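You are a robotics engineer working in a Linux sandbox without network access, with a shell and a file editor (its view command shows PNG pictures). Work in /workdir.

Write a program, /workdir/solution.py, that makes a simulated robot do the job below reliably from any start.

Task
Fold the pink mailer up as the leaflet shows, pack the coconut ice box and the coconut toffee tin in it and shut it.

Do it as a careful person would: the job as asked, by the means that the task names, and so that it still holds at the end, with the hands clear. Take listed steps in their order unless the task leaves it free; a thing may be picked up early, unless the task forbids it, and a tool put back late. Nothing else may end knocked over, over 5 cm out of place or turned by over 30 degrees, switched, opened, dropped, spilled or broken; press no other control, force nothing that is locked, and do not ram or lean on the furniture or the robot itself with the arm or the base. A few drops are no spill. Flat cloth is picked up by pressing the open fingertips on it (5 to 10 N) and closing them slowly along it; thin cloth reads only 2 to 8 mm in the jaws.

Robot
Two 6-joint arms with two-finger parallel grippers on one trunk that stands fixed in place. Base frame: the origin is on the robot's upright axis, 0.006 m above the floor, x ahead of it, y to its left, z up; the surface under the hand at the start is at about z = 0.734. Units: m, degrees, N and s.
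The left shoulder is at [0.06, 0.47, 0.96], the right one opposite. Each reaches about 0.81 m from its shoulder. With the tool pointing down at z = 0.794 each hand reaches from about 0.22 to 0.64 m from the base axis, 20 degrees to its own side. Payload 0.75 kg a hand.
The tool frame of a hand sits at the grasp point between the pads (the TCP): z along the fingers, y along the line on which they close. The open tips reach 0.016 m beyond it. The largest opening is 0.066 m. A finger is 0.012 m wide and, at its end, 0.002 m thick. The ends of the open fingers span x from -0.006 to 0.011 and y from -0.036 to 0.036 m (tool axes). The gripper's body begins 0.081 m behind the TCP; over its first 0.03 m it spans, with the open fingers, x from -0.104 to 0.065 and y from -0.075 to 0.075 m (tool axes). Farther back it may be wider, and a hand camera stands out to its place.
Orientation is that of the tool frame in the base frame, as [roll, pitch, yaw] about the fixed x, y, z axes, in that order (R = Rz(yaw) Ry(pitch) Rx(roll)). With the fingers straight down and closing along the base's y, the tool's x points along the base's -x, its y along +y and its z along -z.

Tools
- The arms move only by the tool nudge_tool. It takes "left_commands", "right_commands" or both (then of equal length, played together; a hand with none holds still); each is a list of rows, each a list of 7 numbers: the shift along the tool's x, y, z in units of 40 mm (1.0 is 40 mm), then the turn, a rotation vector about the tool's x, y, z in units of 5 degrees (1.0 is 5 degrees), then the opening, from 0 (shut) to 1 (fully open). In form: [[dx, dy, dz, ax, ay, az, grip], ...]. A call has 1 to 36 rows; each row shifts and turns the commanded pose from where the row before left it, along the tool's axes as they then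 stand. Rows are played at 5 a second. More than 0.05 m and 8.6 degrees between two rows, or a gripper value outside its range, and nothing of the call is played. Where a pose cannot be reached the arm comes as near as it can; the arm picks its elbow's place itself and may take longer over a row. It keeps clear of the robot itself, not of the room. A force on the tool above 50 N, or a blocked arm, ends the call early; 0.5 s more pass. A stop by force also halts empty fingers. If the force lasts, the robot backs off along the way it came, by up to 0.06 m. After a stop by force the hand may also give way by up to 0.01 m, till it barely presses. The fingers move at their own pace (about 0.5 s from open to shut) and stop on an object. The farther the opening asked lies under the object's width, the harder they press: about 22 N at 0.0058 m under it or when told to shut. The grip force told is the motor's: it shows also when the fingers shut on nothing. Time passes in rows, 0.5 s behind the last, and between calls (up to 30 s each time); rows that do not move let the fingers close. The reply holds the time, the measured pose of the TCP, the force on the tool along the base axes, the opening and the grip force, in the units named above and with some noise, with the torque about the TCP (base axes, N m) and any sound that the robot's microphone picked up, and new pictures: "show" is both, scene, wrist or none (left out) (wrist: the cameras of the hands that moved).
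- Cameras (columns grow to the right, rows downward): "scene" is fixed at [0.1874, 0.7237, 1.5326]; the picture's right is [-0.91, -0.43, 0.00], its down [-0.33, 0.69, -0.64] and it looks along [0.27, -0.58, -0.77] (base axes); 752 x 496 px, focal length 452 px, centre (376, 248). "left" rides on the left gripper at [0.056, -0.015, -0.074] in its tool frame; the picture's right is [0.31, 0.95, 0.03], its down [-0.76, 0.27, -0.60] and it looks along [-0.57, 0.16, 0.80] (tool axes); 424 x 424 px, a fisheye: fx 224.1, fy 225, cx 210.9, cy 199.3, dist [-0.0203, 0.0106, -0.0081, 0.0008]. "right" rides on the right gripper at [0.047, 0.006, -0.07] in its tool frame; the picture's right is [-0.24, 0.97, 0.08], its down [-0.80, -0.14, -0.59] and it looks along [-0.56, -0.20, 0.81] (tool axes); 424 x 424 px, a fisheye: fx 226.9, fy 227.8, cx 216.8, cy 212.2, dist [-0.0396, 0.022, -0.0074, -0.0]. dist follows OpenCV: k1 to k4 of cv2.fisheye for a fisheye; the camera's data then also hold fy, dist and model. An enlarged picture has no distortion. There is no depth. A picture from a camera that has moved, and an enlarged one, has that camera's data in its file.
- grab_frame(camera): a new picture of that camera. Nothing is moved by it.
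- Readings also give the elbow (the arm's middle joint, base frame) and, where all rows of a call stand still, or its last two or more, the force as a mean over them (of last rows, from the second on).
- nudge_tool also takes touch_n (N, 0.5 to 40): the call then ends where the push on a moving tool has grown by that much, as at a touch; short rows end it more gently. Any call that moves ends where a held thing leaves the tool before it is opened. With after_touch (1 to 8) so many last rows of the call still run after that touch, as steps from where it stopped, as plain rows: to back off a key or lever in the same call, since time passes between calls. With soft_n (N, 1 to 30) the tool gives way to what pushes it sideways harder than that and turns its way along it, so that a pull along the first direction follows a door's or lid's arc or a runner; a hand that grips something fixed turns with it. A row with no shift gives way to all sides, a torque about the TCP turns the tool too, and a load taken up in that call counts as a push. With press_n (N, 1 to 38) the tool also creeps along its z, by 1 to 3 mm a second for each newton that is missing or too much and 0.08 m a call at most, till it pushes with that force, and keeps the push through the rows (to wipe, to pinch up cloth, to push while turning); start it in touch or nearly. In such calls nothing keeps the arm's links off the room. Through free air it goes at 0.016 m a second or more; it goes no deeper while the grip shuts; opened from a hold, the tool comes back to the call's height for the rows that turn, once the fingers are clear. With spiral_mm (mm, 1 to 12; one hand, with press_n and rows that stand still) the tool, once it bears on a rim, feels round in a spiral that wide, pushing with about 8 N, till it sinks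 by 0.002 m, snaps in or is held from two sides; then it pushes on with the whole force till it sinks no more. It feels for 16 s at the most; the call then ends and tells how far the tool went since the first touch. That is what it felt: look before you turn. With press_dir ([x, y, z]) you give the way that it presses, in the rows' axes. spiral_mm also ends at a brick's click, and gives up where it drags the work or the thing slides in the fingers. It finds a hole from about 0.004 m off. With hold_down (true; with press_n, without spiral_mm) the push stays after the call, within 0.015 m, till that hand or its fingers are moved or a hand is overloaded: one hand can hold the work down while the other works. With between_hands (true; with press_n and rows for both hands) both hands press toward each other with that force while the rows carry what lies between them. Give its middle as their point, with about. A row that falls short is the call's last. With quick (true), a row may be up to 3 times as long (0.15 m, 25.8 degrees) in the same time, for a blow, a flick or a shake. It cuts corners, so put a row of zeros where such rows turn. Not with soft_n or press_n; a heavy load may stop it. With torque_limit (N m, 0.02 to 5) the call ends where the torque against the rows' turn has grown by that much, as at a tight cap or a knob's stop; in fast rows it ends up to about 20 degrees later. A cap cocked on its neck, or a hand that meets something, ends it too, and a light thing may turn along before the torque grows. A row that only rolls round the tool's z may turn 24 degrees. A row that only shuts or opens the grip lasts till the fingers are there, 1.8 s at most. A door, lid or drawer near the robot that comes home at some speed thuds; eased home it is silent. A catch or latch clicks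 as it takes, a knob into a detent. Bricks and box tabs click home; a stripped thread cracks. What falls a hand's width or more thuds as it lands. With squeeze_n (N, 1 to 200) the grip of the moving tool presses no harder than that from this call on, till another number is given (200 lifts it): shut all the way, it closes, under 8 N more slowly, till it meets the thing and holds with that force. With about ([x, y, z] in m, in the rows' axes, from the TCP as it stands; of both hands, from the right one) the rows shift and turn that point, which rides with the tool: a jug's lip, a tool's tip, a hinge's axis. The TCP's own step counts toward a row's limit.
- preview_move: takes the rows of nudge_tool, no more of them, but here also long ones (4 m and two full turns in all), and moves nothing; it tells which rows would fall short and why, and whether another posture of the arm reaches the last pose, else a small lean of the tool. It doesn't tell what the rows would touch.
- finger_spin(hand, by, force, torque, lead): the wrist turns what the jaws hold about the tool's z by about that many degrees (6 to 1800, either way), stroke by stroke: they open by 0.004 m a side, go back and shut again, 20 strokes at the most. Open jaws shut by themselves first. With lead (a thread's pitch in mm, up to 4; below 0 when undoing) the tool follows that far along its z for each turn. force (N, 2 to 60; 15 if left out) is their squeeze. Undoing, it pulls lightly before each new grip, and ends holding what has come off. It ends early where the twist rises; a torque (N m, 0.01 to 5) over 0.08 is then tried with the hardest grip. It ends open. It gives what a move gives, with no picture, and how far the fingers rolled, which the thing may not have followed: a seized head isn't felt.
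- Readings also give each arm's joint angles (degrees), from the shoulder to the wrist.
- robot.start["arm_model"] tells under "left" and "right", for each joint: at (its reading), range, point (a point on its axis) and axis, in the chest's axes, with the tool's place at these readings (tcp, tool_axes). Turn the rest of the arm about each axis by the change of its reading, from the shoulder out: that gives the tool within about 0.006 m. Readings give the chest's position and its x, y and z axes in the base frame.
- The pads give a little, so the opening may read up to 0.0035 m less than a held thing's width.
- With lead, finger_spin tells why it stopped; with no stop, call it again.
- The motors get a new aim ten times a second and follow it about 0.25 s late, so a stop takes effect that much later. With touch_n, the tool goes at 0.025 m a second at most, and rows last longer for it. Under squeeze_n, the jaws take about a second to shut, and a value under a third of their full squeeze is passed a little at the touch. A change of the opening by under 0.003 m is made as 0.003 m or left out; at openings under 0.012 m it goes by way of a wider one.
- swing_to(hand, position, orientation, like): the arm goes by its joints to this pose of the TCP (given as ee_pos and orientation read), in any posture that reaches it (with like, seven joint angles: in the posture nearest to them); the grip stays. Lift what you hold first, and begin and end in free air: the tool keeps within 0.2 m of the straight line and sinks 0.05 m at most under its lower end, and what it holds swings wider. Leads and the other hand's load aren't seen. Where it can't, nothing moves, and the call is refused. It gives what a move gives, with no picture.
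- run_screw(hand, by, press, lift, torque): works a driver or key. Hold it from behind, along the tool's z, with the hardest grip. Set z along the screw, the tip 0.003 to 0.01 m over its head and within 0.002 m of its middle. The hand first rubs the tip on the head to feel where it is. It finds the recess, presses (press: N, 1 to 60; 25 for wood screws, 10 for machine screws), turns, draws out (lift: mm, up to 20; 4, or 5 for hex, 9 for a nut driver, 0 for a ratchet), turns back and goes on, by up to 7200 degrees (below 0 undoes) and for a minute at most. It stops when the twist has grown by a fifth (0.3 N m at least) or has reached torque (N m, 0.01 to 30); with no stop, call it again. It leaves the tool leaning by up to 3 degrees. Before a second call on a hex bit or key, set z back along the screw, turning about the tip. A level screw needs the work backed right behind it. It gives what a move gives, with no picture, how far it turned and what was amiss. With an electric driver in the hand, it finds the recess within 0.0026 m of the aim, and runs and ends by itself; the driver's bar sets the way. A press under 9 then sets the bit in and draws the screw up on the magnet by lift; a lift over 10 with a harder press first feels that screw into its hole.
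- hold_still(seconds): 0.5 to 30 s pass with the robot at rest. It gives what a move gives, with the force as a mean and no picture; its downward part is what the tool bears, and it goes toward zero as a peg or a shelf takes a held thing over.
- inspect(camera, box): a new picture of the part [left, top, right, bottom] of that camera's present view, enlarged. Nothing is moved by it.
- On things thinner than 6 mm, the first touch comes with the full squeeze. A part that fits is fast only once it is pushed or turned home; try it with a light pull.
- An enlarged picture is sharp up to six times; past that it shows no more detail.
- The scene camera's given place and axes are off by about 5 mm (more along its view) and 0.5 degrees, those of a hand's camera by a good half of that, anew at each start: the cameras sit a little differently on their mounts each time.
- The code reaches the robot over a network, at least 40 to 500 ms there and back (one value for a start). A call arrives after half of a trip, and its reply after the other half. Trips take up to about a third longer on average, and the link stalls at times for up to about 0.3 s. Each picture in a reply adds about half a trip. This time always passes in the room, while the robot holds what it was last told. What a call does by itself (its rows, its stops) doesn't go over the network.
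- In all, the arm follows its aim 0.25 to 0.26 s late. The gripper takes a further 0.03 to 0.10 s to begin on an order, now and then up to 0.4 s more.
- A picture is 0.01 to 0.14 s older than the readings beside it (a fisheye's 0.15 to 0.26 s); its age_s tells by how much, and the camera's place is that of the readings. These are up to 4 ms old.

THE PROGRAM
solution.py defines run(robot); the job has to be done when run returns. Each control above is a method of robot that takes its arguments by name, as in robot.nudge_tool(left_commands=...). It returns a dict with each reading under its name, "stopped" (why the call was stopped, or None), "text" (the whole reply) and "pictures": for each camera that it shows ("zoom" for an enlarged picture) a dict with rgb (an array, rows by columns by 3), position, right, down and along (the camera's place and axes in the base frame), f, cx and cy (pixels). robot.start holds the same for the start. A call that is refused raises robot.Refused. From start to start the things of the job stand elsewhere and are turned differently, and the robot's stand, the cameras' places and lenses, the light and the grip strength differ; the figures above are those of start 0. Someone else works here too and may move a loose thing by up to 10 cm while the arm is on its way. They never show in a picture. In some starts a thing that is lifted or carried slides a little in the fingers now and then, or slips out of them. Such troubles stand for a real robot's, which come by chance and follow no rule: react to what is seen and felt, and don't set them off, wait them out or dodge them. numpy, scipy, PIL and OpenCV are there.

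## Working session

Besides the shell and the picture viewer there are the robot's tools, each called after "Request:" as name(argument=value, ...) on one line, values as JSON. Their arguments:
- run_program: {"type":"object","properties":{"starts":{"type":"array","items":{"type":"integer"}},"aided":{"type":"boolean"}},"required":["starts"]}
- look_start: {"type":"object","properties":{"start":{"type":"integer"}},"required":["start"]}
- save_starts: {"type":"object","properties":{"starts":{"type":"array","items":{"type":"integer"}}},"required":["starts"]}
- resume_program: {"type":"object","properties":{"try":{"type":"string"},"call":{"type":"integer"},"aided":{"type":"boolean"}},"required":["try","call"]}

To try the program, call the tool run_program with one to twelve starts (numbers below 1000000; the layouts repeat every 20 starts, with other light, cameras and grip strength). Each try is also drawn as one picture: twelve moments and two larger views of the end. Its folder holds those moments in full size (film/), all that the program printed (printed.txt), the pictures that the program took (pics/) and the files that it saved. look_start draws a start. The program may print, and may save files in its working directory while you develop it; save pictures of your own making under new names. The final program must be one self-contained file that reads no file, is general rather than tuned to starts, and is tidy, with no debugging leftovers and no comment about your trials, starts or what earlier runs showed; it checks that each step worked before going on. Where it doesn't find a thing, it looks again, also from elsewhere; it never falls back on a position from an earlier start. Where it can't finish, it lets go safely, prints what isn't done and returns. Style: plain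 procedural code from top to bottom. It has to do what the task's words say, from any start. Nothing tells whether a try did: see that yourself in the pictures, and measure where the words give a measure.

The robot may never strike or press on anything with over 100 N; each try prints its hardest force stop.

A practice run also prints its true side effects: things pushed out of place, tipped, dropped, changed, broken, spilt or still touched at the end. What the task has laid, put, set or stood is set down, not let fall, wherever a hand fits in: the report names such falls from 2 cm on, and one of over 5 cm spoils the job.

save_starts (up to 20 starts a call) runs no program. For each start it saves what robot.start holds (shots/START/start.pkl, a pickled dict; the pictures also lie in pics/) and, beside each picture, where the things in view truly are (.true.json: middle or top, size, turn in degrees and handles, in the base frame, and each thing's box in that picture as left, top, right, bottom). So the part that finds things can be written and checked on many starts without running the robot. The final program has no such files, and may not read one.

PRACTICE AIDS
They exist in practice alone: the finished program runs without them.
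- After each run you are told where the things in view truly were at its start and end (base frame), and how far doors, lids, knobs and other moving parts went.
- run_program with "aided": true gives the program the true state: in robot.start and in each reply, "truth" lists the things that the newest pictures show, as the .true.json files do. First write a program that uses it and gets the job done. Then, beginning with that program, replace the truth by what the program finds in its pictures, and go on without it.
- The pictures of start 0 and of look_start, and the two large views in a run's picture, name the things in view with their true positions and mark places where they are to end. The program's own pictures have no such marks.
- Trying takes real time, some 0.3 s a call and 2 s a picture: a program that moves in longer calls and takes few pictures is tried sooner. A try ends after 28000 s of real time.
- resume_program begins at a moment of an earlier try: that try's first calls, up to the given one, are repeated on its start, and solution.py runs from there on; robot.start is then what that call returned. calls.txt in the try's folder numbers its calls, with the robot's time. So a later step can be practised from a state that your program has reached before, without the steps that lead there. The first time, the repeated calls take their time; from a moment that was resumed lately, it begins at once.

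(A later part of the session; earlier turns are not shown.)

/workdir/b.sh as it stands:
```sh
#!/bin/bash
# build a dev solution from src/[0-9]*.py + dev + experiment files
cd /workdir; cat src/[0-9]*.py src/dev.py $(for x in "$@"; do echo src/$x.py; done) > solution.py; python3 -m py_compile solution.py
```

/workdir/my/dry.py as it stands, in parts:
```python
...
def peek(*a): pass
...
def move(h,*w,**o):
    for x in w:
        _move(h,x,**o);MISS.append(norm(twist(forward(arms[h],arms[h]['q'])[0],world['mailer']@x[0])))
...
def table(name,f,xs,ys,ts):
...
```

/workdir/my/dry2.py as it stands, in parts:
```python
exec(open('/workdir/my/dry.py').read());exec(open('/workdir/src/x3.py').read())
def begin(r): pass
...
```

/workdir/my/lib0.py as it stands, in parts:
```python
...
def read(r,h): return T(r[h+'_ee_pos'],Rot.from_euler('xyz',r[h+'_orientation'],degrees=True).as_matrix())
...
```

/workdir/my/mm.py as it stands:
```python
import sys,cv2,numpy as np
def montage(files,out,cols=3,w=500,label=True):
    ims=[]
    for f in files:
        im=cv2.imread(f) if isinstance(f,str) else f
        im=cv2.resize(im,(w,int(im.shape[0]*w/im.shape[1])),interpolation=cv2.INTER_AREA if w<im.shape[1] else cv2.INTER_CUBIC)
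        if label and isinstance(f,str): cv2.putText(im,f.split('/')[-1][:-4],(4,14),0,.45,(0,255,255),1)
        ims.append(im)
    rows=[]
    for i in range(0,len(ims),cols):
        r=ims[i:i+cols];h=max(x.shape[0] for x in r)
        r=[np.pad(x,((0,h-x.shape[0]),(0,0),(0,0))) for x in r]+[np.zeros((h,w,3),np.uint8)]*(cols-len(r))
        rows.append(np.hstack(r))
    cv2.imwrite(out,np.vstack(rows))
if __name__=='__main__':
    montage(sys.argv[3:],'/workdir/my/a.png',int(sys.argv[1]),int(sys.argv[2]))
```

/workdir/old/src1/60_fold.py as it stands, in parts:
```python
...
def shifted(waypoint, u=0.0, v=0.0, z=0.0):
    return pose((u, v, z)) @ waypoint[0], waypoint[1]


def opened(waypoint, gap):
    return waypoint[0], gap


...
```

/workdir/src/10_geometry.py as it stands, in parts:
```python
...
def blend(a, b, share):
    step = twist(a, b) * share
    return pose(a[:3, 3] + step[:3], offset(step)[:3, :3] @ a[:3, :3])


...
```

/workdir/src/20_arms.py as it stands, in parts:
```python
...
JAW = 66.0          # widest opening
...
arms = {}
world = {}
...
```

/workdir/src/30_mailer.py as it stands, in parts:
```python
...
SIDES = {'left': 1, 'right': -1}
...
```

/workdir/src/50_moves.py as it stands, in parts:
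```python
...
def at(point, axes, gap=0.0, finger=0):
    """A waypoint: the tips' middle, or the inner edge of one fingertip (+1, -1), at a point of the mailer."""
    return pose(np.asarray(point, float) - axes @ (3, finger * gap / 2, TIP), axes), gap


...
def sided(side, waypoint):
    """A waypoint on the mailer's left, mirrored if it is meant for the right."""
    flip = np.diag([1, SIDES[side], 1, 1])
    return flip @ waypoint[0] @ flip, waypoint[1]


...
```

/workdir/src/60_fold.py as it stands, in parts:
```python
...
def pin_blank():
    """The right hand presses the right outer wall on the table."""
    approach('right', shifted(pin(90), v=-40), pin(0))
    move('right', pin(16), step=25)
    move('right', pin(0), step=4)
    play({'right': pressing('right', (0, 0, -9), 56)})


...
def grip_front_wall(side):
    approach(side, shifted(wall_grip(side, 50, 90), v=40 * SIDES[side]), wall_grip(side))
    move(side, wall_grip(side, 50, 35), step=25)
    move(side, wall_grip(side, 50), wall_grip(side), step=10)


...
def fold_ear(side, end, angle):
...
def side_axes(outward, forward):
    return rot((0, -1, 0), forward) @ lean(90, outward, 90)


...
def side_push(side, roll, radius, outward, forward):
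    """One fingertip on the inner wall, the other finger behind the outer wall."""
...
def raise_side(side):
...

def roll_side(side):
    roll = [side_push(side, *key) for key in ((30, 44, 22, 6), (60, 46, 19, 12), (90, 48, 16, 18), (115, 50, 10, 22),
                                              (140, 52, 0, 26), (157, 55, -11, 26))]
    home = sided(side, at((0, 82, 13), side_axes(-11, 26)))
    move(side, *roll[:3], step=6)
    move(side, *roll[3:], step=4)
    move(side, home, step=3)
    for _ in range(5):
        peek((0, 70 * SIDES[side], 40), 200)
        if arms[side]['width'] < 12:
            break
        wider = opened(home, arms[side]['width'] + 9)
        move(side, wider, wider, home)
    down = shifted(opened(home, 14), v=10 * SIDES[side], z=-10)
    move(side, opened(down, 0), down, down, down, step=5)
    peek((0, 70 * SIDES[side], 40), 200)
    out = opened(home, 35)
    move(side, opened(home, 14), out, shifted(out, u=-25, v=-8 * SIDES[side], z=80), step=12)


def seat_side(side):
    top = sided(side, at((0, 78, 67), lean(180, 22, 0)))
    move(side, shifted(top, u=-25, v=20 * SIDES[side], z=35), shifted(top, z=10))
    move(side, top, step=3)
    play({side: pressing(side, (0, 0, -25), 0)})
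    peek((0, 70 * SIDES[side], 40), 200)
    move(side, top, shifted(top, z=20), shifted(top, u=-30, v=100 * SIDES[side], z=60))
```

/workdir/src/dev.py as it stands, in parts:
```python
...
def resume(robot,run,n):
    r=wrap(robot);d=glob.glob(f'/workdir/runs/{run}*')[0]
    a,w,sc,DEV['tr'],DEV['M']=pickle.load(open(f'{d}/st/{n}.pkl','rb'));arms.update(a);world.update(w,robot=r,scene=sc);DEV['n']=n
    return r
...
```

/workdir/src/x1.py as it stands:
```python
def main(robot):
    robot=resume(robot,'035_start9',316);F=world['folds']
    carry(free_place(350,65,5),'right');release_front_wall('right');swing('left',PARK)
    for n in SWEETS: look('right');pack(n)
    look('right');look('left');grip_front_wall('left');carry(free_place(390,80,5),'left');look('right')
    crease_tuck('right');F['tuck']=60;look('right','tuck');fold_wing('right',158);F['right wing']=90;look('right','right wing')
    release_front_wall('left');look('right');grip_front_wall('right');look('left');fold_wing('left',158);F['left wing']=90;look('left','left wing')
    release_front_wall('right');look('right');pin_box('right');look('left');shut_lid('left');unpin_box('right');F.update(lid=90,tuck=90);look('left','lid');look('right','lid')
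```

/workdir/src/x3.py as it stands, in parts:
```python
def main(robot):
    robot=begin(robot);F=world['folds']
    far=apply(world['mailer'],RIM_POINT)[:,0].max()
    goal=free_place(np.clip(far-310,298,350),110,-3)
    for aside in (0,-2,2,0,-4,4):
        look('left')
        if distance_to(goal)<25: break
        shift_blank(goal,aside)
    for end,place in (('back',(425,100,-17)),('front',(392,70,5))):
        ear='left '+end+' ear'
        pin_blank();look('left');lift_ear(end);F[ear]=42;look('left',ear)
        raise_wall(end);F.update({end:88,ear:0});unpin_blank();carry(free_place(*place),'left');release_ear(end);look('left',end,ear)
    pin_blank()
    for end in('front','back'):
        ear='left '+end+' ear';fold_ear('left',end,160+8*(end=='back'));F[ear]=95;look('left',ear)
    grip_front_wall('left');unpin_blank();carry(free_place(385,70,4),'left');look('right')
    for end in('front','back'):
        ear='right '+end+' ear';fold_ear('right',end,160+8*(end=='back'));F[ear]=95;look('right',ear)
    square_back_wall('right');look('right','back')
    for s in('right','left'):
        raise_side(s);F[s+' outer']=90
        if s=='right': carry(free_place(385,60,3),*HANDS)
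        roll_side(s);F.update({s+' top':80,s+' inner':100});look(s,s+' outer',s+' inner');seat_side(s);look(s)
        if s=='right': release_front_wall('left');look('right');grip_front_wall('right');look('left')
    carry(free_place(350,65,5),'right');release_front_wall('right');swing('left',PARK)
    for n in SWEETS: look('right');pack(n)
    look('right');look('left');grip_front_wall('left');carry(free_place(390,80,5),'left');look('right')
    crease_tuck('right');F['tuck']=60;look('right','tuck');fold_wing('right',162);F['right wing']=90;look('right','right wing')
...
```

Request:
run_program(starts=[21,22,26,34], aided=true)

```text
start 21: the program ran to its end; ended at 442 s after 245 calls; force stops 0; side effects: gift front is still touched; gift right side is still touched; gift right roll is still touched; gift right inner is still touched; picture: runs/040_start21/film.png
truly, at the start (base frame, m): pink mailer middle [0.305, 0.019, 0.741], turned -109.0 degrees; coconut ice box middle [0.367, -0.392, 0.753], turned -161.0 degrees; pink mailer inside top [0.309, 0.018, 0.743], turned -109.0 degrees; coconut toffee tin middle [0.418, -0.315, 0.753], turned 25.0 degrees; pink mailer front wall middle [0.222, 0.047, 0.741], turned to 0.0 degrees (shut 90.0, open 0.0); pink mailer right outer wall middle [0.268, -0.09, 0.741], turned to -0.0 degrees (shut 90.0, open 0.0); pink mailer back wall middle [0.389, -0.009, 0.741], turned to -0.0 degrees (shut 90.0, open 0.0); pink mailer right front ear middle [0.189, -0.052, 0.741], turned to -0.0 degrees (shut 90.0, open 0.0); pink mailer right back ear middle [0.354, -0.108, 0.741], turned to 0.0 degrees (shut 90.0, open 0.0); pink mailer right wall top middle [0.257, -0.123, 0.741], turned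 to 0.0 degrees (shut 90.0, open 0.0); pink mailer left outer wall middle [0.342, 0.128, 0.741], turned to -0.0 degrees (shut 90.0, open 0.0); pink mailer left front ear middle [0.257, 0.147, 0.741], turned to -0.0 degrees (shut 90.0, open 0.0); pink mailer left back ear middle [0.421, 0.091, 0.741], turned to 0.0 degrees (shut 90.0, open 0.0); pink mailer right inner wall middle [0.246, -0.155, 0.741], turned to 0.0 degrees (shut 90.0, open 0.0); pink mailer left wall top middle [0.353, 0.161, 0.741], turned to 0.0 degrees (shut 90.0, open 0.0); pink mailer lid middle [0.47, -0.037, 0.741], turned to -0.0 degrees (shut 90.0, open 0.0)
truly, at the end (base frame, m): pink mailer middle [0.395, 0.066, 0.741], turned -83.0 degrees; coconut ice box middle [0.367, -0.392, 0.753], turned -161.0 degrees; pink mailer inside top [0.399, 0.067, 0.743], turned -83.0 degrees; coconut toffee tin middle [0.418, -0.315, 0.753], turned 25.0 degrees; pink mailer right wall top middle [0.405, -0.012, 0.805], turned to 83.7 degrees (shut 90.0, open 0.0); pink mailer right inner wall middle [0.401, 0.02, 0.794], turned to 26.7 degrees (shut 90.0, open 0.0); pink mailer left front ear middle [0.354, 0.14, 0.772], turned to 93.6 degrees (shut 90.0, open 0.0); pink mailer right outer wall middle [0.406, -0.016, 0.773], turned to 91.0 degrees (shut 90.0, open 0.0); pink mailer front wall middle [0.339, 0.059, 0.772], turned to 89.2 degrees (shut 90.0, open 0.0); pink mailer right front ear middle [0.371, -0.008, 0.772], turned to 110.9 degrees (shut 90.0, open 0.0); pink mailer right back ear middle [0.438, -0.003, 0.773], turned to 103.3 degrees (shut 90.0, open 0.0); pink mailer right lid wing middle [0.47, -0.021, 0.859], turned to 1.4 degrees (shut 90.0, open 0.0); pink mailer left back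 ear middle [0.419, 0.149, 0.773], turned to 90.8 degrees (shut 90.0, open 0.0); pink mailer left outer wall middle [0.381, 0.18, 0.742], turned to 0.7 degrees (shut 90.0, open 0.0); pink mailer lid middle [0.459, 0.074, 0.859], turned to 1.1 degrees (shut 90.0, open 0.0); pink mailer back wall middle [0.454, 0.073, 0.773], turned to 86.0 degrees (shut 90.0, open 0.0)
truly, parts that move: pink mailer front wall turns from 90 (shut) to 0 (open) degrees: 0 at the start, 0 to 148.6 on the way, 89.2 at the end; pink mailer right outer wall turns from 90 (shut) to 0 (open) degrees: -0 at the start, -6.7 to 91 on the way, 91 at the end; pink mailer back wall turns from 90 (shut) to 0 (open) degrees: -0 at the start, -0.6 to 149.1 on the way, 86 at the end; pink mailer right front ear turns from 90 (shut) to 0 (open) degrees: -0 at the start, -28 to 161.4 on the way, 110.9 at the end; pink mailer right back ear turns from 90 (shut) to 0 (open) degrees: 0 at the start, -32.2 to 157 on the way, 103.3 at the end; pink mailer right wall top turns from 90 (shut) to 0 (open) degrees: 0 at the start, -0.2 to 89.5 on the way, 83.7 at the end; pink mailer left outer wall turns from 90 (shut) to 0 (open) degrees: -0 at the start, -0 to 4 on the way, 0.7 at the end; pink mailer left front ear turns from 90 (shut) to 0 (open) degrees: -0 at the start, -39.2 to 159.7 on the way, 93.6 at the end

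start 22: the program ran to its end; ended at 812 s after 477 calls; force stops 0; side effects: none; picture: runs/040_start22/film.png
truly, at the start (base frame, m): pink mailer middle [0.4, 0.257, 0.747], turned -47.0 degrees; coconut ice box middle [0.564, 0.02, 0.759], turned 59.0 degrees; pink mailer inside top [0.403, 0.259, 0.748], turned -47.0 degrees; coconut toffee tin middle [0.608, -0.065, 0.76], turned -32.0 degrees; pink mailer back wall middle [0.465, 0.317, 0.747], turned to -0.0 degrees (shut 90.0, open 0.0); pink mailer left outer wall middle [0.322, 0.341, 0.747], turned to -0.0 degrees (shut 90.0, open 0.0); pink mailer left back ear middle [0.392, 0.393, 0.747], turned to 0.0 degrees (shut 90.0, open 0.0); pink mailer front wall middle [0.336, 0.197, 0.747], turned to 0.0 degrees (shut 90.0, open 0.0); pink mailer left wall top middle [0.298, 0.366, 0.747], turned to 0.0 degrees (shut 90.0, open 0.0); pink mailer right outer wall middle [0.479, 0.173, 0.747], turned to -0.0 degrees (shut 90.0, open 0.0); pink mailer right back ear middle [0.535, 0.239, 0.747], turned to 0.0 degrees (shut 90.0, open 0.0); pink mailer left front ear middle [0.265, 0.274, 0.747], turned to -0.0 degrees (shut 90.0, open 0.0); pink mailer lid middle [0.528, 0.376, 0.747], turned to -0.0 degrees (shut 90.0, open 0.0); pink mailer left inner wall middle [0.275, 0.391, 0.747], turned to 0.0 degrees (shut 90.0, open 0.0); pink mailer left lid wing middle [0.463, 0.446, 0.747], turned to 0.0 degrees (shut 90.0, open 0.0); pink mailer right front ear middle [0.409, 0.121, 0.747], turned to -0.0 degrees (shut 90.0, open 0.0)
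truly, at the end (base frame, m): pink mailer middle [0.357, 0.1, 0.747], turned -76.0 degrees; coconut ice box middle [0.351, 0.144, 0.758], turned 1.0 degrees; pink mailer inside top [0.361, 0.101, 0.748], turned -76.0 degrees; coconut toffee tin middle [0.365, 0.083, 0.758], turned -59.0 degrees; pink mailer left lid wing middle [0.353, 0.17, 0.851], turned to 97.1 degrees (shut 90.0, open 0.0); pink mailer tuck flap middle [0.364, 0.101, 0.937], turned to -15.4 degrees (shut 90.0, open 0.0); pink mailer right lid wing middle [0.388, 0.048, 0.853], turned to 129.5 degrees (shut 90.0, open 0.0); pink mailer right wall top middle [0.384, -0.011, 0.805], turned to 38.6 degrees (shut 90.0, open 0.0); pink mailer right inner wall middle [0.377, 0.02, 0.809], turned to 79.9 degrees (shut 90.0, open 0.0); pink mailer lid middle [0.39, 0.108, 0.86], turned to 24.8 degrees (shut 90.0, open 0.0); pink mailer left front ear middle [0.309, 0.169, 0.776], turned to 92.5 degrees (shut 90.0, open 0.0); pink mailer left back ear middle [0.369, 0.184, 0.777], turned to 92.4 degrees (shut 90.0, open 0.0); pink mailer right front ear middle [0.343, 0.024, 0.776], turned to 112.1 degrees (shut 90.0, open 0.0); pink mailer right outer wall middle [0.381, 0.004, 0.774], turned to 60.4 degrees (shut 90.0, open 0.0); pink mailer left wall top middle [0.322, 0.245, 0.747], turned to 0.8 degrees (shut 90.0, open 0.0); pink mailer left outer wall middle [0.33, 0.211, 0.747], turned to 0.0 degrees (shut 90.0, open 0.0)
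truly, parts that move: pink mailer back wall turns from 90 (shut) to 0 (open) degrees: -0 at the start, -0.2 to 146.2 on the way, 91 at the end; pink mailer left outer wall turns from 90 (shut) to 0 (open) degrees: -0 at the start, -0 to 4.2 on the way, 0 at the end; pink mailer left back ear turns from 90 (shut) to 0 (open) degrees: 0 at the start, -36.6 to 157.7 on the way, 92.4 at the end; pink mailer front wall turns from 90 (shut) to 0 (open) degrees: 0 at the start, 0 to 147 on the way, 92.3 at the end; pink mailer left wall top turns from 90 (shut) to 0 (open) degrees: 0 at the start, -0.1 to 1.8 on the way, 0.8 at the end; pink mailer right outer wall turns from 90 (shut) to 0 (open) degrees: -0 at the start, -3.1 to 90.4 on the way, 60.4 at the end; pink mailer right back ear turns from 90 (shut) to 0 (open) degrees: 0 at the start, -23.2 to 153.9 on the way, 93.7 at the end; pink mailer left front ear turns from 90 (shut) to 0 (open) degrees: -0 at the start, -38.7 to 164.3 on the way, 92.5 at the end

start 26: the program ran to its end; ended at 325 s after 156 calls; force stops 0; side effects: gift right side is still touched; picture: runs/040_start26/film.png
truly, at the start (base frame, m): pink mailer middle [0.385, 0.248, 0.748], turned -92.0 degrees; coconut ice box middle [0.538, -0.087, 0.761], turned -14.0 degrees; pink mailer inside top [0.389, 0.248, 0.75], turned -92.0 degrees; coconut toffee tin middle [0.46, -0.033, 0.76], turned 105.0 degrees; pink mailer right inner wall middle [0.377, 0.064, 0.748], turned to 0.0 degrees (shut 90.0, open 0.0); pink mailer right wall top middle [0.379, 0.099, 0.748], turned to 0.0 degrees (shut 90.0, open 0.0); pink mailer front wall middle [0.297, 0.252, 0.748], turned to 0.0 degrees (shut 90.0, open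 0.0); pink mailer left front ear middle [0.302, 0.357, 0.748], turned to -0.0 degrees (shut 90.0, open 0.0); pink mailer right front ear middle [0.294, 0.147, 0.748], turned to -0.0 degrees (shut 90.0, open 0.0); pink mailer left outer wall middle [0.389, 0.363, 0.748], turned to -0.0 degrees (shut 90.0, open 0.0); pink mailer right outer wall middle [0.38, 0.133, 0.748], turned to -0.0 degrees (shut 90.0, open 0.0); pink mailer left wall top middle [0.391, 0.398, 0.748], turned to 0.0 degrees (shut 90.0, open 0.0); pink mailer back wall middle [0.473, 0.245, 0.748], turned to -0.0 degrees (shut 90.0, open 0.0); pink mailer left back ear middle [0.476, 0.35, 0.748], turned to 0.0 degrees (shut 90.0, open 0.0); black sweets tray middle [0.507, -0.068, 0.753], turned -133.0 degrees; pink mailer left inner wall middle [0.392, 0.432, 0.748], turned to 0.0 degrees (shut 90.0, open 0.0)
truly, at the end (base frame, m): pink mailer middle [0.346, 0.196, 0.748], turned -87.0 degrees; coconut ice box middle [0.538, -0.087, 0.761], turned -14.0 degrees; pink mailer inside top [0.35, 0.196, 0.75], turned -87.0 degrees; coconut toffee tin middle [0.46, -0.033, 0.76], turned 105.0 degrees; pink mailer right wall top middle [0.354, 0.046, 0.748], turned to 0.7 degrees (shut 90.0, open 0.0); pink mailer right outer wall middle [0.352, 0.081, 0.748], turned to -0.0 degrees (shut 90.0, open 0.0); pink mailer right inner wall middle [0.356, 0.012, 0.749], turned to 0.1 degrees (shut 90.0, open 0.0); pink mailer right front ear middle [0.286, 0.089, 0.778], turned to -19.3 degrees (shut 90.0, open 0.0); pink mailer right back ear middle [0.419, 0.096, 0.778], turned to -19.2 degrees (shut 90.0, open 0.0); pink mailer left inner wall middle [0.336, 0.38, 0.749], turned to -0.0 degrees (shut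 90.0, open 0.0); pink mailer left wall top middle [0.338, 0.345, 0.748], turned to 0.0 degrees (shut 90.0, open 0.0); pink mailer right lid wing middle [0.417, 0.104, 0.866], turned to 0.2 degrees (shut 90.0, open 0.0); pink mailer left lid wing middle [0.406, 0.294, 0.866], turned to 0.0 degrees (shut 90.0, open 0.0); pink mailer left front ear middle [0.281, 0.297, 0.778], turned to -3.2 degrees (shut 90.0, open 0.0); pink mailer left outer wall middle [0.34, 0.311, 0.748], turned to 0.1 degrees (shut 90.0, open 0.0); pink mailer left back ear middle [0.399, 0.304, 0.778], turned to -0.4 degrees (shut 90.0, open 0.0)
truly, parts that move: pink mailer right inner wall turns from 90 (shut) to 0 (open) degrees: 0 at the start, 0 to 0.4 on the way, 0.1 at the end; pink mailer right wall top turns from 90 (shut) to 0 (open) degrees: 0 at the start, -0.1 to 2.7 on the way, 0.7 at the end; pink mailer front wall turns from 90 (shut) to 0 (open) degrees: 0 at the start, 0 to 150.5 on the way, 88.4 at the end; pink mailer left front ear turns from 90 (shut) to 0 (open) degrees: -0 at the start, -40.7 to 87.2 on the way, -3.2 at the end; pink mailer right front ear turns from 90 (shut) to 0 (open) degrees: -0 at the start, -37.2 to 1.2 on the way, -19.3 at the end; pink mailer left outer wall turns from 90 (shut) to 0 (open) degrees: -0 at the start, -0 to 1 on the way, 0.1 at the end; pink mailer right outer wall turns from 90 (shut) to 0 (open) degrees: -0 at the start, -3.7 to 0.4 on the way, -0 at the end; pink mailer left wall top turns from 90 (shut) to 0 (open) degrees: 0 at the start, -0.1 to 0 on the way, 0 at the end

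start 34: the program ran to its end; ended at 209 s after 121 calls; force stops 0; side effects: gift right side is still touched; gift right roll is still touched; picture: runs/040_start34/film.png
truly, at the start (base frame, m): pink mailer middle [0.315, 0.001, 0.735], turned -109.0 degrees; coconut ice box middle [0.423, -0.36, 0.747], turned -121.0 degrees; pink mailer inside top [0.319, 0.0, 0.736], turned -109.0 degrees; coconut toffee tin middle [0.376, -0.316, 0.747], turned -34.0 degrees; pink mailer front wall middle [0.232, 0.031, 0.735], turned to 0.0 degrees (shut 90.0, open 0.0); pink mailer right outer wall middle [0.277, -0.107, 0.735], turned to -0.0 degrees (shut 90.0, open 0.0); pink mailer right front ear middle [0.198, -0.069, 0.735], turned to -0.0 degrees (shut 90.0, open 0.0); pink mailer back wall middle [0.398, -0.028, 0.735], turned to -0.0 degrees (shut 90.0, open 0.0); pink mailer right wall top middle [0.265, -0.14, 0.735], turned to 0.0 degrees (shut 90.0, open 0.0); pink mailer left outer wall middle [0.353, 0.11, 0.735], turned to -0.0 degrees (shut 90.0, open 0.0); pink mailer right back ear middle [0.362, -0.126, 0.735], turned to 0.0 degrees (shut 90.0, open 0.0); pink mailer left front ear middle [0.268, 0.129, 0.735], turned to -0.0 degrees (shut 90.0, open 0.0); pink mailer left back ear middle [0.432, 0.071, 0.735], turned to 0.0 degrees (shut 90.0, open 0.0); pink mailer right inner wall middle [0.254, -0.172, 0.735], turned to 0.0 degrees (shut 90.0, open 0.0); pink mailer left wall top middle [0.365, 0.143, 0.735], turned to 0.0 degrees (shut 90.0, open 0.0); pink mailer lid middle [0.48, -0.057, 0.735], turned to -0.0 degrees (shut 90.0, open 0.0)
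truly, at the end (base frame, m): pink mailer middle [0.296, 0.111, 0.735], turned -94.0 degrees; coconut ice box middle [0.423, -0.36, 0.747], turned -121.0 degrees; pink mailer inside top [0.3, 0.111, 0.736], turned -94.0 degrees; coconut toffee tin middle [0.376, -0.316, 0.747], turned -34.0 degrees; pink mailer right wall top middle [0.287, -0.038, 0.735], turned to 0.1 degrees (shut 90.0, open 0.0); pink mailer left front ear middle [0.217, 0.222, 0.735], turned to 0.1 degrees (shut 90.0, open 0.0); pink mailer right outer wall middle [0.289, -0.003, 0.735], turned to -0.0 degrees (shut 90.0, open 0.0); pink mailer right inner wall middle [0.284, -0.072, 0.735], turned to 0.0 degrees (shut 90.0, open 0.0); pink mailer left outer wall middle [0.304, 0.226, 0.735], turned to -0.0 degrees (shut 90.0, open 0.0); pink mailer left wall top middle [0.306, 0.261, 0.735], turned to 0.0 degrees (shut 90.0, open 0.0); pink mailer right front ear middle [0.203, 0.012, 0.735], turned to 0.1 degrees (shut 90.0, open 0.0); pink mailer right back ear middle [0.376, 0.001, 0.735], turned to 0.0 degrees (shut 90.0, open 0.0); pink mailer left inner wall middle [0.308, 0.295, 0.735], turned to 0.0 degrees (shut 90.0, open 0.0); pink mailer front wall middle [0.209, 0.117, 0.735], turned to 0.0 degrees (shut 90.0, open 0.0); pink mailer left back ear middle [0.389, 0.211, 0.735], turned to 0.0 degrees (shut 90.0, open 0.0); pink mailer back wall middle [0.384, 0.106, 0.735], turned to -0.0 degrees (shut 90.0, open 0.0)
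truly, parts that move: pink mailer front wall turns from 90 (shut) to 0 (open) degrees: 0 at the start, 0 to 0 on the way, 0 at the end; pink mailer right outer wall turns from 90 (shut) to 0 (open) degrees: -0 at the start, -0 to 0.1 on the way, -0 at the end; pink mailer right front ear turns from 90 (shut) to 0 (open) degrees: -0 at the start, -0 to 0.1 on the way, 0.1 at the end; pink mailer back wall turns from 90 (shut) to 0 (open) degrees: -0 at the start, -0.2 to -0 on the way, -0 at the end; pink mailer right wall top turns from 90 (shut) to 0 (open) degrees: 0 at the start, 0 to 0.2 on the way, 0.1 at the end; pink mailer left outer wall turns from 90 (shut) to 0 (open) degrees: -0 at the start, -0 to 0.1 on the way, -0 at the end; pink mailer right back ear turns from 90 (shut) to 0 (open) degrees: 0 at the start, 0 to 0 on the way, 0 at the end; pink mailer left front ear turns from 90 (shut) to 0 (open) degrees: -0 at the start, -0 to 0.1 on the way, 0.1 at the end
```

```bash
cd /workdir; echo == 34; J=1 ./T 34 0 130 | grep -E "CAL|ABORT|!|T[0-9]|lift_ear|raise_wall" | tail -14; echo == 26; J=1 ./T 26 145 160 | tail -5; echo == 21; J=1 ./T 21 228 250;  echo == 22; ./T 22 215 250 | grep -A16 -m1 raise_side
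```

```text
== 34
CAL [3.1 2.5 0.7 0. 0. -0.5] 0.8141452626602986
  T73 @295,111,-3
84 lift_ear l [82 107 20] e[0 1 0] F[-4 2 2] w65.9 [29 29 111 27 37 4]
85 lift_ear l [82 50 56] e[0 0 0] F[-4 2 0] w65.9 [37 28 103 22 43 17]
86 lift_ear l [82 136 96] e[0 0 1] F[4 -3 -3] w65.9 [26 17 112 22 48 7]
  T89 @297,111,-4
94 raise_wall l [86 97 21] e[1 -1 -1] F[-4 1 1] w0.0 [18 47 89 -132 -71 156]
96 raise_wall l [35 100 28] e[1 1 -1] F[2 0 -5] w0.0 [23 26 137 -67 -36 -68]
98 raise_wall l [56 106 31] e[1 0 0] F[-3 1 3] w0.0 [10 40 123 -89 -62 16]
  T105 @295,110,-4
118 lift_ear l [-82 107 20] e[0 2 0] F[-2 2 2] w65.6 [46 14 141 42 19 3]
! 119 ["left hand out of reach, approached as far as the arm can: row 4 (row 4: the arm would meet the robot's body; short by 0.004 m and 0.0 degrees)"]
120 lift_ear l [-82 107 10] e[0 0 0] F[0 1 8] w65.6 [46 16 141 47 18 -3]
ABORT RuntimeError('an arm was stopped on its way') [('main', 1088), ('lift_ear', 689), ('move', 517), ('play', 1034), ('play', 254)]
== 26
146 pin_blank r [0 -140 19] e[0 1 2] F[-4 -3 1] w55.9 [52 46 78 43 35 -69]
147 pin_blank r [0 -140 3] e[0 3 2] F[-3 -4 3] w55.9 [52 48 78 45 34 -71]
148 pin_blank r [-6 -144 -10] e[5 7 14] F[3 4 9] w55.5 [52 48 78 45 34 -71]
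ABORT RuntimeError('the left arm cannot swing there: it found no way there; nothing moved') [('fold_ear', 738), ('approach', 513), ('swing', 202), ('swing', 202), ('swing
== 21
  T229  back=89 RW=1
232 raise_side l [-56 50 78] e[0 0 0] F[3 -3 -4] w2.3 [38 19 125 86 28 63]
233 raise_side r [0 -208 59] e[-2 0 1] F[-4 -3 2] w0.0 [36 30 101 31 39 6]
234 raise_side l [-56 38 45] e[2 1 1] F[-4 8 5] w2.3 [43 24 118 58 23 93]
234 raise_side r [0 -186 59] e[1 -2 0] F[-5 -6 3] w0.0 [38 32 97 29 40 10]
  T235 @392,74,6 back=86 RO=22 RT=14 RI=13
236 raise_side r [0 -86 114] e[1 -2 1] F[-4 -5 0] w0.0 [47 36 76 21 51 30]
  T237  RO=77 RT=20 RI=7
238 carry l [-56 29 45] e[2 0 1] F[-3 4 3] w2.3 [44 25 116 55 24 95]
238 carry r [-4 -97 114] e[0 0 -1] F[5 4 -2] w0.0 [47 34 81 21 48 30]
239 roll_side r [3 -58 60] e[1 4 13] F[-3 -4 14] w58.4 [57 38 82 -8 33 55]
240 roll_side r [-2 -72 18] e[13 13 45] F[-4 -8 26] w38.0 [65 51 61 -34 62 75]
241 roll_side r [0 -82 13] e[12 14 52] F[-4 -4 27] w17.2 [65 49 65 -34 60 77]
  T242 @395,66,7 RFE=112 RBE=104 RO=91 RT=82 RI=29
! 243 ["right hand out of reach, approached as far as the arm can: row 1 (row 1: the arm can't take that pose from this posture; short by 0.0 m and 4.0 degrees)"]
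244 roll_side r [13 -68 65] e[0 0 0] F[-2 -3 1] w16.5 [65 49 65 -34 60 78]
ABORT RuntimeError('an arm was stopped on its way') [('main', 1100), ('roll_side', 805), ('move', 517), ('play', 1034), ('play', 254)]
== 22
235 raise_side l [-56 50 78] e[1 -1 -2] F[4 -3 -2] w2.2
236 raise_side r [0 -208 59] e[0 -2 -2] F[-5 -3 0] w0.0
237 raise_side l [-56 38 45] e[0 1 0] F[-2 5 3] w2.2
237 raise_side r [0 -186 59] e[1 -3 -1] F[-5 -6 1] w0.0
  T238 @385,80,7 tilt1 back=84 RO=19 RT=12 RI=11
239 raise_side r [0 -86 114] e[0 -2 -1] F[-5 -5 0] w0.0
  T240  RO=74 RT=21 RI=7
241 carry l [-59 27 45] e[0 0 0] F[-3 3 1] w2.2
241 carry r [-6 -98 114] e[1 0 1] F[5 4 -1] w0.0
242 roll_side r [3 -58 60] e[0 2 3] F[2 2 4] w61.0
243 roll_side r [-2 -72 18] e[0 2 3] F[-4 -6 3] w36.7
244 roll_side r [0 -82 13] e[0 7 10] F[-1 2 3] w11.2
  T245 @386,67,4 tilt1 RFE=90 RBE=90 RO=90 RT=69 RI=111
246 roll_side r [0 -92 3] e[-2 12 14] F[3 12 1] w14.6
  T247 @381,63,3 tilt1
248 roll_side r [-25 -74 93] e[-1 1 2] F[0 1 -2] w34.6
250 look r [-60 -135 180] e[-1 -1 0] F[0 -1 0] w65.6
```

```bash
cd /workdir && echo == 34; J=1 ./T 34 74 90; echo == 22; ./T 22 248 265; ls runs/040_start21/pics | grep zoom.png | tail -5 | tr '\n' ' '; python3 my/mm.py 3 440 $(ls runs/040_start21/pics/*zoom.png | tail -4 | head -3) $(ls runs/040_start34/pics/*zoom.png | tail -5 | head -2) $(ls runs/040_start34/pics/*left.png | tail -3 | head -1)
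```

```text
== 34
76 pin_blank r [0 -140 19] e[0 -1 -1] F[-2 -4 3] w55.0 [54 35 107 59 24 -96]
77 pin_blank r [0 -140 3] e[0 1 2] F[-2 -3 4] w55.4 [55 37 107 63 23 -100]
78 pin_blank r [-4 -145 -6] e[4 7 10] F[3 1 14] w55.4 [55 37 107 64 23 -101]
84 lift_ear l [82 107 20] e[0 1 0] F[-4 2 2] w65.9 [29 29 111 27 37 4]
85 lift_ear l [82 50 56] e[0 0 0] F[-4 2 0] w65.9 [37 28 103 22 43 17]
86 lift_ear l [82 136 96] e[0 0 1] F[4 -3 -3] w65.9 [26 17 112 22 48 7]
  T89 @297,111,-4
== 22
248 roll_side r [-25 -74 93] e[-1 1 2] F[0 1 -2] w34.6
250 look r [-60 -135 180] e[-1 -1 0] F[0 -1 0] w65.6
  T252  RBE=87 RI=61
254 seat_side r [0 -78 77] e[-1 -2 0] F[-4 -6 0] w0.0
255 seat_side r [0 -78 67] e[1 0 0] F[-1 1 2] w0.0
256 seat_side r [-10 -94 30] e[11 14 35] F[0 4 23] w0.0
  T257  RBE=84 RO=49 RT=49 RI=70
258 seat_side r [-30 -178 127] e[0 2 1] F[3 5 0] w0.0
260 look r [-60 -135 180] e[0 0 2] F[-1 0 1] w65.6
  T262  RI=61
264 release_front_wall l [-56 143 123] e[-1 -2 -2] F[4 -2 -2] w65.9
268_zoom.png 273_zoom.png 276_zoom.png 281_zoom.png 284_zoom.png 
```

View /workdir/my/a.png

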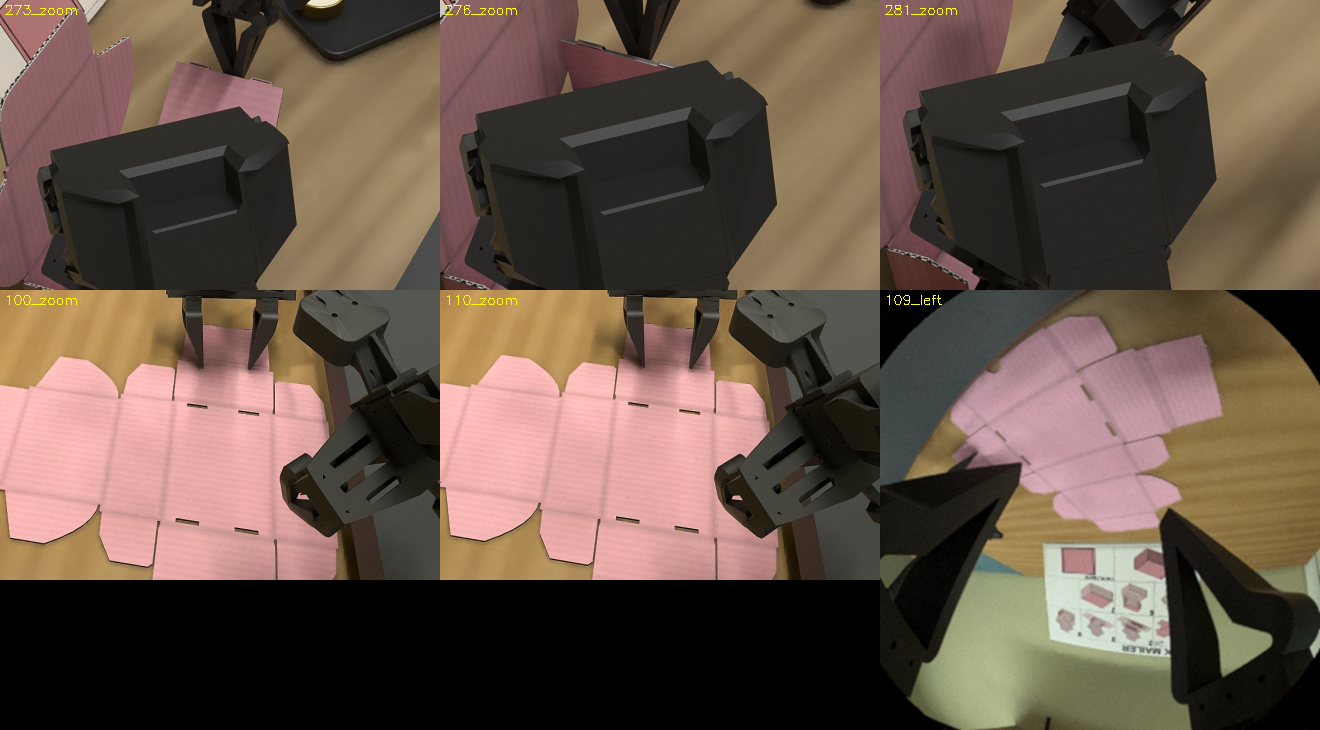

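```bash
cd /workdir
python3 - <<'E'
s=open('src/60_fold.py').read()
old=s[s.index("def roll_side"):s.index("def seat_side")]
new='''def roll_side(side):
    roll = [side_push(side, *key) for key in ((30, 44, 22, 6), (60, 46, 19, 12), (90, 47, 16, 18), (115, 50, 10, 22),
                                              (140, 52, 0, 26), (157, 55, -11, 26))]
    home = sided(side, at((0, 82, 13), side_axes(-11, 26)))
    move(side, roll[0], opened(roll[1], JAW), opened(roll[2], JAW), step=6)
    move(side, opened(roll[3], 62), *roll[4:], step=4)
    move(side, home, step=3)
    clicks = world['clicks']
    for attempt in range(7):
        peek((0, 70 * SIDES[side], 40), 200)
        if arms[side]['width'] < 12 + 0.3 * attempt:
            wrung = sided(side, at((0, 83, 15), side_axes(-24, 26)))    # draws the inner wall down along the outer
            move(side, (blend(home[0], wrung[0], 0.5), 0), wrung, wrung)
            peek((0, 70 * SIDES[side], 40), 200)
        if world['clicks'] > clicks:
            break
        wider = opened(home, arms[side]['width'] + 7)
        move(side, wider, wider, home)
    out = opened(home, 35)
    move(side, opened(home, 14), out, shifted(out, u=-25, v=-8 * SIDES[side], z=80), step=12)


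'''
s=s.replace(old,new);open('src/60_fold.py','w').write(s)
s=open('src/x3.py').read()
i=s.index("    for s in('right'")
open('src/x1.py','w').write("def main(robot):\n    robot=resume(robot,'040_start22',232);F=world['folds']\n"+s[i:])
E
./b.sh xc x1; sed -n '230,234p' runs/040_start22/calls.txt | tr '\n' ';'
cat > my/t.py <<'E'
exec(open('/workdir/my/dry.py').read())
def L(): pin_blank();fold_ear('left','front',160);fold_ear('left','back',168);grip_front_wall('left')
def R(): fold_ear('right','front',160);fold_ear('right','back',168)
def S(): grip_front_wall('left');raise_side('right')
for n in sys.argv[1:]: table(n,globals()[n],(355,370,385),(160,200,240),(-4,4,12))
E
python3 my/t.py L S > /tmp/a & python3 my/t.py R; wait; cat /tmp/a
```

```text
230 420.6 s nudge_tool;231 421.7 s hold_still;232 421.8 s grab_frame;233 421.9 s inspect;234 423.5 s swing_to;== R turns (-4, 4, 12)
355 y160: p11d-8 d8 . | y200: p5d-8 p13d8 m3 | y240: p0d-8 m11p0d8 m29p0
370 y160: p11d-3 . . | y200: p6d-3 p14 m6 | y240: m8p1d-3 m21p2 m37p0
385 y160: p11d8 . . | y200: p6d8 m2 m13 | y240: m19p0d8 m25p0 m34p0
== L turns (-4, 4, 12)
355 y160: m3d11 m7d2e156 d-14e166 | y200: m3d11 m7d2 m10d-14e165 | y240: m2d10 m7d1 m11d-12e159
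370 y160: . m5d3 d-8e163 | y200: . m6d4 d-8e162 | y240: . m5d3 m10d2e157
385 y160: . m4d11 m7d3e158 | y200: . m4d11 m8d4e157 | y240: . m3d10 m8d4
== S turns (-4, 4, 12)
355 y160: . . . | y200: . . . | y240: m3 m6 m12
370 y160: . . . | y200: . . m6 | y240: m6 m9 m13
385 y160: . . . | y200: . . m6 | y240: m7 m16 m16
```

Request:
resume_program(try="040_start22", call=232, aided=true)

```text
start 22: the program ran to its end; ended at 843 s after 274 calls; force stops 0; side effects: none; picture: runs/041_start22/film.png
truly, at the start (base frame, m): pink mailer middle [0.4, 0.257, 0.747], turned -47.0 degrees; coconut ice box middle [0.564, 0.02, 0.759], turned 59.0 degrees; pink mailer inside top [0.403, 0.259, 0.748], turned -47.0 degrees; coconut toffee tin middle [0.608, -0.065, 0.76], turned -32.0 degrees; pink mailer back wall middle [0.465, 0.317, 0.747], turned to -0.0 degrees (shut 90.0, open 0.0); pink mailer left outer wall middle [0.322, 0.341, 0.747], turned to -0.0 degrees (shut 90.0, open 0.0); pink mailer left back ear middle [0.392, 0.393, 0.747], turned to 0.0 degrees (shut 90.0, open 0.0); pink mailer front wall middle [0.336, 0.197, 0.747], turned to 0.0 degrees (shut 90.0, open 0.0); pink mailer left wall top middle [0.298, 0.366, 0.747], turned to 0.0 degrees (shut 90.0, open 0.0); pink mailer right outer wall middle [0.479, 0.173, 0.747], turned to -0.0 degrees (shut 90.0, open 0.0); pink mailer right back ear middle [0.535, 0.239, 0.747], turned to 0.0 degrees (shut 90.0, open 0.0); pink mailer left front ear middle [0.265, 0.274, 0.747], turned to -0.0 degrees (shut 90.0, open 0.0); pink mailer lid middle [0.528, 0.376, 0.747], turned to -0.0 degrees (shut 90.0, open 0.0); pink mailer left inner wall middle [0.275, 0.391, 0.747],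 turned to 0.0 degrees (shut 90.0, open 0.0); pink mailer left lid wing middle [0.463, 0.446, 0.747], turned to 0.0 degrees (shut 90.0, open 0.0); pink mailer right front ear middle [0.409, 0.121, 0.747], turned to -0.0 degrees (shut 90.0, open 0.0)
truly, at the end (base frame, m): pink mailer middle [0.387, 0.084, 0.747], turned -86.0 degrees; coconut ice box middle [0.395, 0.136, 0.758], turned 4.0 degrees; coconut toffee tin middle [0.393, 0.063, 0.758], turned -64.0 degrees; pink mailer left wall top middle [0.382, 0.164, 0.81], turned to 80.8 degrees (shut 90.0, open 0.0); pink mailer left lid wing middle [0.379, 0.154, 0.799], turned to 93.2 degrees (shut 90.0, open 0.0); pink mailer right lid wing middle [0.388, 0.012, 0.799], turned to 91.2 degrees (shut 90.0, open 0.0); pink mailer right front ear middle [0.361, -0.003, 0.777], turned to 78.3 degrees (shut 90.0, open 0.0); pink mailer left outer wall middle [0.382, 0.167, 0.779], turned to 89.6 degrees (shut 90.0, open 0.0); pink mailer left inner wall middle [0.382, 0.16, 0.78], turned to 98.4 degrees (shut 90.0, open 0.0); pink mailer tuck flap middle [0.335, 0.08, 0.806], turned to 100.1 degrees (shut 90.0, open 0.0); pink mailer lid middle [0.389, 0.084, 0.822], turned to 76.6 degrees (shut 90.0, open 0.0); pink mailer right back ear middle [0.424, 0.003, 0.777], turned to 83.9 degrees (shut 90.0, open 0.0); pink mailer right wall top middle [0.397, -0.066, 0.747], turned to 0.8 degrees (shut 90.0, open 0.0); pink mailer right outer wall middle [0.395, -0.031, 0.747], turned to 0.0 degrees (shut 90.0, open 0.0); pink mailer front wall middle [0.33, 0.08, 0.778], turned to 89.4 degrees (shut 90.0, open 0.0); pink mailer right inner wall middle [0.399, -0.1, 0.748], turned to 0.9 degrees (shut 90.0, open 0.0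)
truly, parts that move: pink mailer back wall turns from 90 (shut) to 0 (open) degrees: -0 at the start, -0.2 to 146.3 on the way, 90.9 at the end; pink mailer left outer wall turns from 90 (shut) to 0 (open) degrees: -0 at the start, -0 to 90.5 on the way, 89.6 at the end; pink mailer left back ear turns from 90 (shut) to 0 (open) degrees: 0 at the start, -36.4 to 161.7 on the way, 89.5 at the end; pink mailer front wall turns from 90 (shut) to 0 (open) degrees: 0 at the start, 0 to 147 on the way, 89.4 at the end; pink mailer left wall top turns from 90 (shut) to 0 (open) degrees: 0 at the start, -0.1 to 85.1 on the way, 80.8 at the end; pink mailer right outer wall turns from 90 (shut) to 0 (open) degrees: -0 at the start, -3.1 to 4.7 on the way, 0 at the end; pink mailer right back ear turns from 90 (shut) to 0 (open) degrees: 0 at the start, -23.5 to 144.1 on the way, 83.9 at the end; pink mailer left front ear turns from 90 (shut) to 0 (open) degrees: -0 at the start, -38.8 to 162.4 on the way, 89.5 at the end
```

```bash
cd /workdir; ./T 22 232 240; ./T 22 275 335 | grep -A22 -m1 raise_side; ./T 22 478 510 | grep -A16 -m1 shut_lid; python3 my/mm.py 3 440 $(ls runs/041_start22/pics/*zoom.png | head -2)  $(ls runs/041_start22/pics/*zoom.png | tail -1)
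```

```text
234 raise_side l [-56 50 78] e[1 0 -2] F[3 -3 -3] w2.2
235 raise_side r [0 -208 59] e[-2 -2 -2] F[-4 -2 2] w0.0
236 raise_side l [-56 38 45] e[0 -1 1] F[-3 3 0] w2.2
236 raise_side r [0 -186 59] e[-1 0 -1] F[-4 -3 0] w0.0
  T237 @386,82,7 tilt1 front=88 back=84 LFE=95 LBE=95 RFE=91 RBE=84
238 raise_side r [0 -86 114] e[0 -1 0] F[-5 -5 0] w0.0
240 carry l [-60 27 45] e[-1 0 0] F[-3 4 2] w2.2
240 carry r [-9 -99 114] e[0 0 2] F[6 5 -1] w0.0
301 raise_side r [-56 -50 78] e[0 1 0] F[4 5 -2] w2.3
302 raise_side l [0 208 59] e[0 1 -1] F[-3 3 2] w0.0
303 raise_side r [-56 -38 45] e[0 -2 0] F[-4 -7 2] w2.3
303 raise_side l [0 186 59] e[1 1 -1] F[-3 5 2] w0.0
  T304 @381,64,3 LO=26 LT=12 LI=11
305 raise_side l [0 86 114] e[-2 0 -1] F[-3 4 1] w0.0
  T306  LO=83 LI=6
307 roll_side l [2 58 61] e[-1 -2 2] F[0 -1 2] w66.0
308 roll_side l [-2 72 18] e[0 0 3] F[-2 4 3] w36.1
309 roll_side l [0 82 13] e[1 -3 8] F[-3 2 5] w12.2
  T310  back=84 LFE=90 LBE=90 LO=90 LT=70 LI=110
311 roll_side l [0 82 13] e[3 -1 9] F[-2 3 5] w11.8
313 roll_side l [0 83 15] e[4 3 4] F[-5 18 8] w25.9
  T314 @384,64,6 LT=78 LI=103
315 roll_side l [0 82 13] e[1 1 3] F[-1 5 2] w11.6
  T316 @380,67,5 tilt1
! 317 ['heard: click, click']
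317 roll_side l [0 83 15] e[3 5 4] F[-8 23 10] w25.7
  T318 @385,67,7 tilt3 RO=3
319 roll_side l [-25 74 93] e[-1 0 0] F[0 0 -4] w34.9
321 look l [-60 135 180] e[1 1 0] F[4 -3 -1] w65.9
  T323 @379,68,4 tilt1 back=88
325 seat_side l [0 78 77] e[0 1 1] F[-3 5 2] w0.0
484 shut_lid l [56 0 230] e[-2 -2 2] F[-7 9 -3] w62.6
485 shut_lid l [38 0 163] e[0 -2 3] F[6 -7 2] w43.9
  T486  lid=2 tuck=103
487 shut_lid l [-25 0 103] e[-1 -2 3] F[-1 1 5] w36.2
  T488  lid=52 tuck=117
489 shut_lid l [-32 0 85] e[-2 -2 2] F[0 0 4] w36.6
  T490  lid=65 tuck=114
491 shut_lid l [-57 0 54] e[5 -4 16] F[-5 8 21] w66.0
492 shut_lid l [-55 2 58] e[3 -6 12] F[-1 -3 12] w66.0
  T494 @390,81,4 lid=77 tuck=100
495 shut_lid l [-57 0 68] e[2 0 3] F[1 -1 -3] w66.0
496 shut_lid l [-57 150 144] e[-1 -1 0] F[3 -5 -1] w66.0
497 unpin_box r [0 -171 120] e[0 1 0] F[6 3 -1] w0.0
  T500 @387,84,4
503 look r [-60 -135 180] e[0 0 2] F[0 -1 0] w65.6
```

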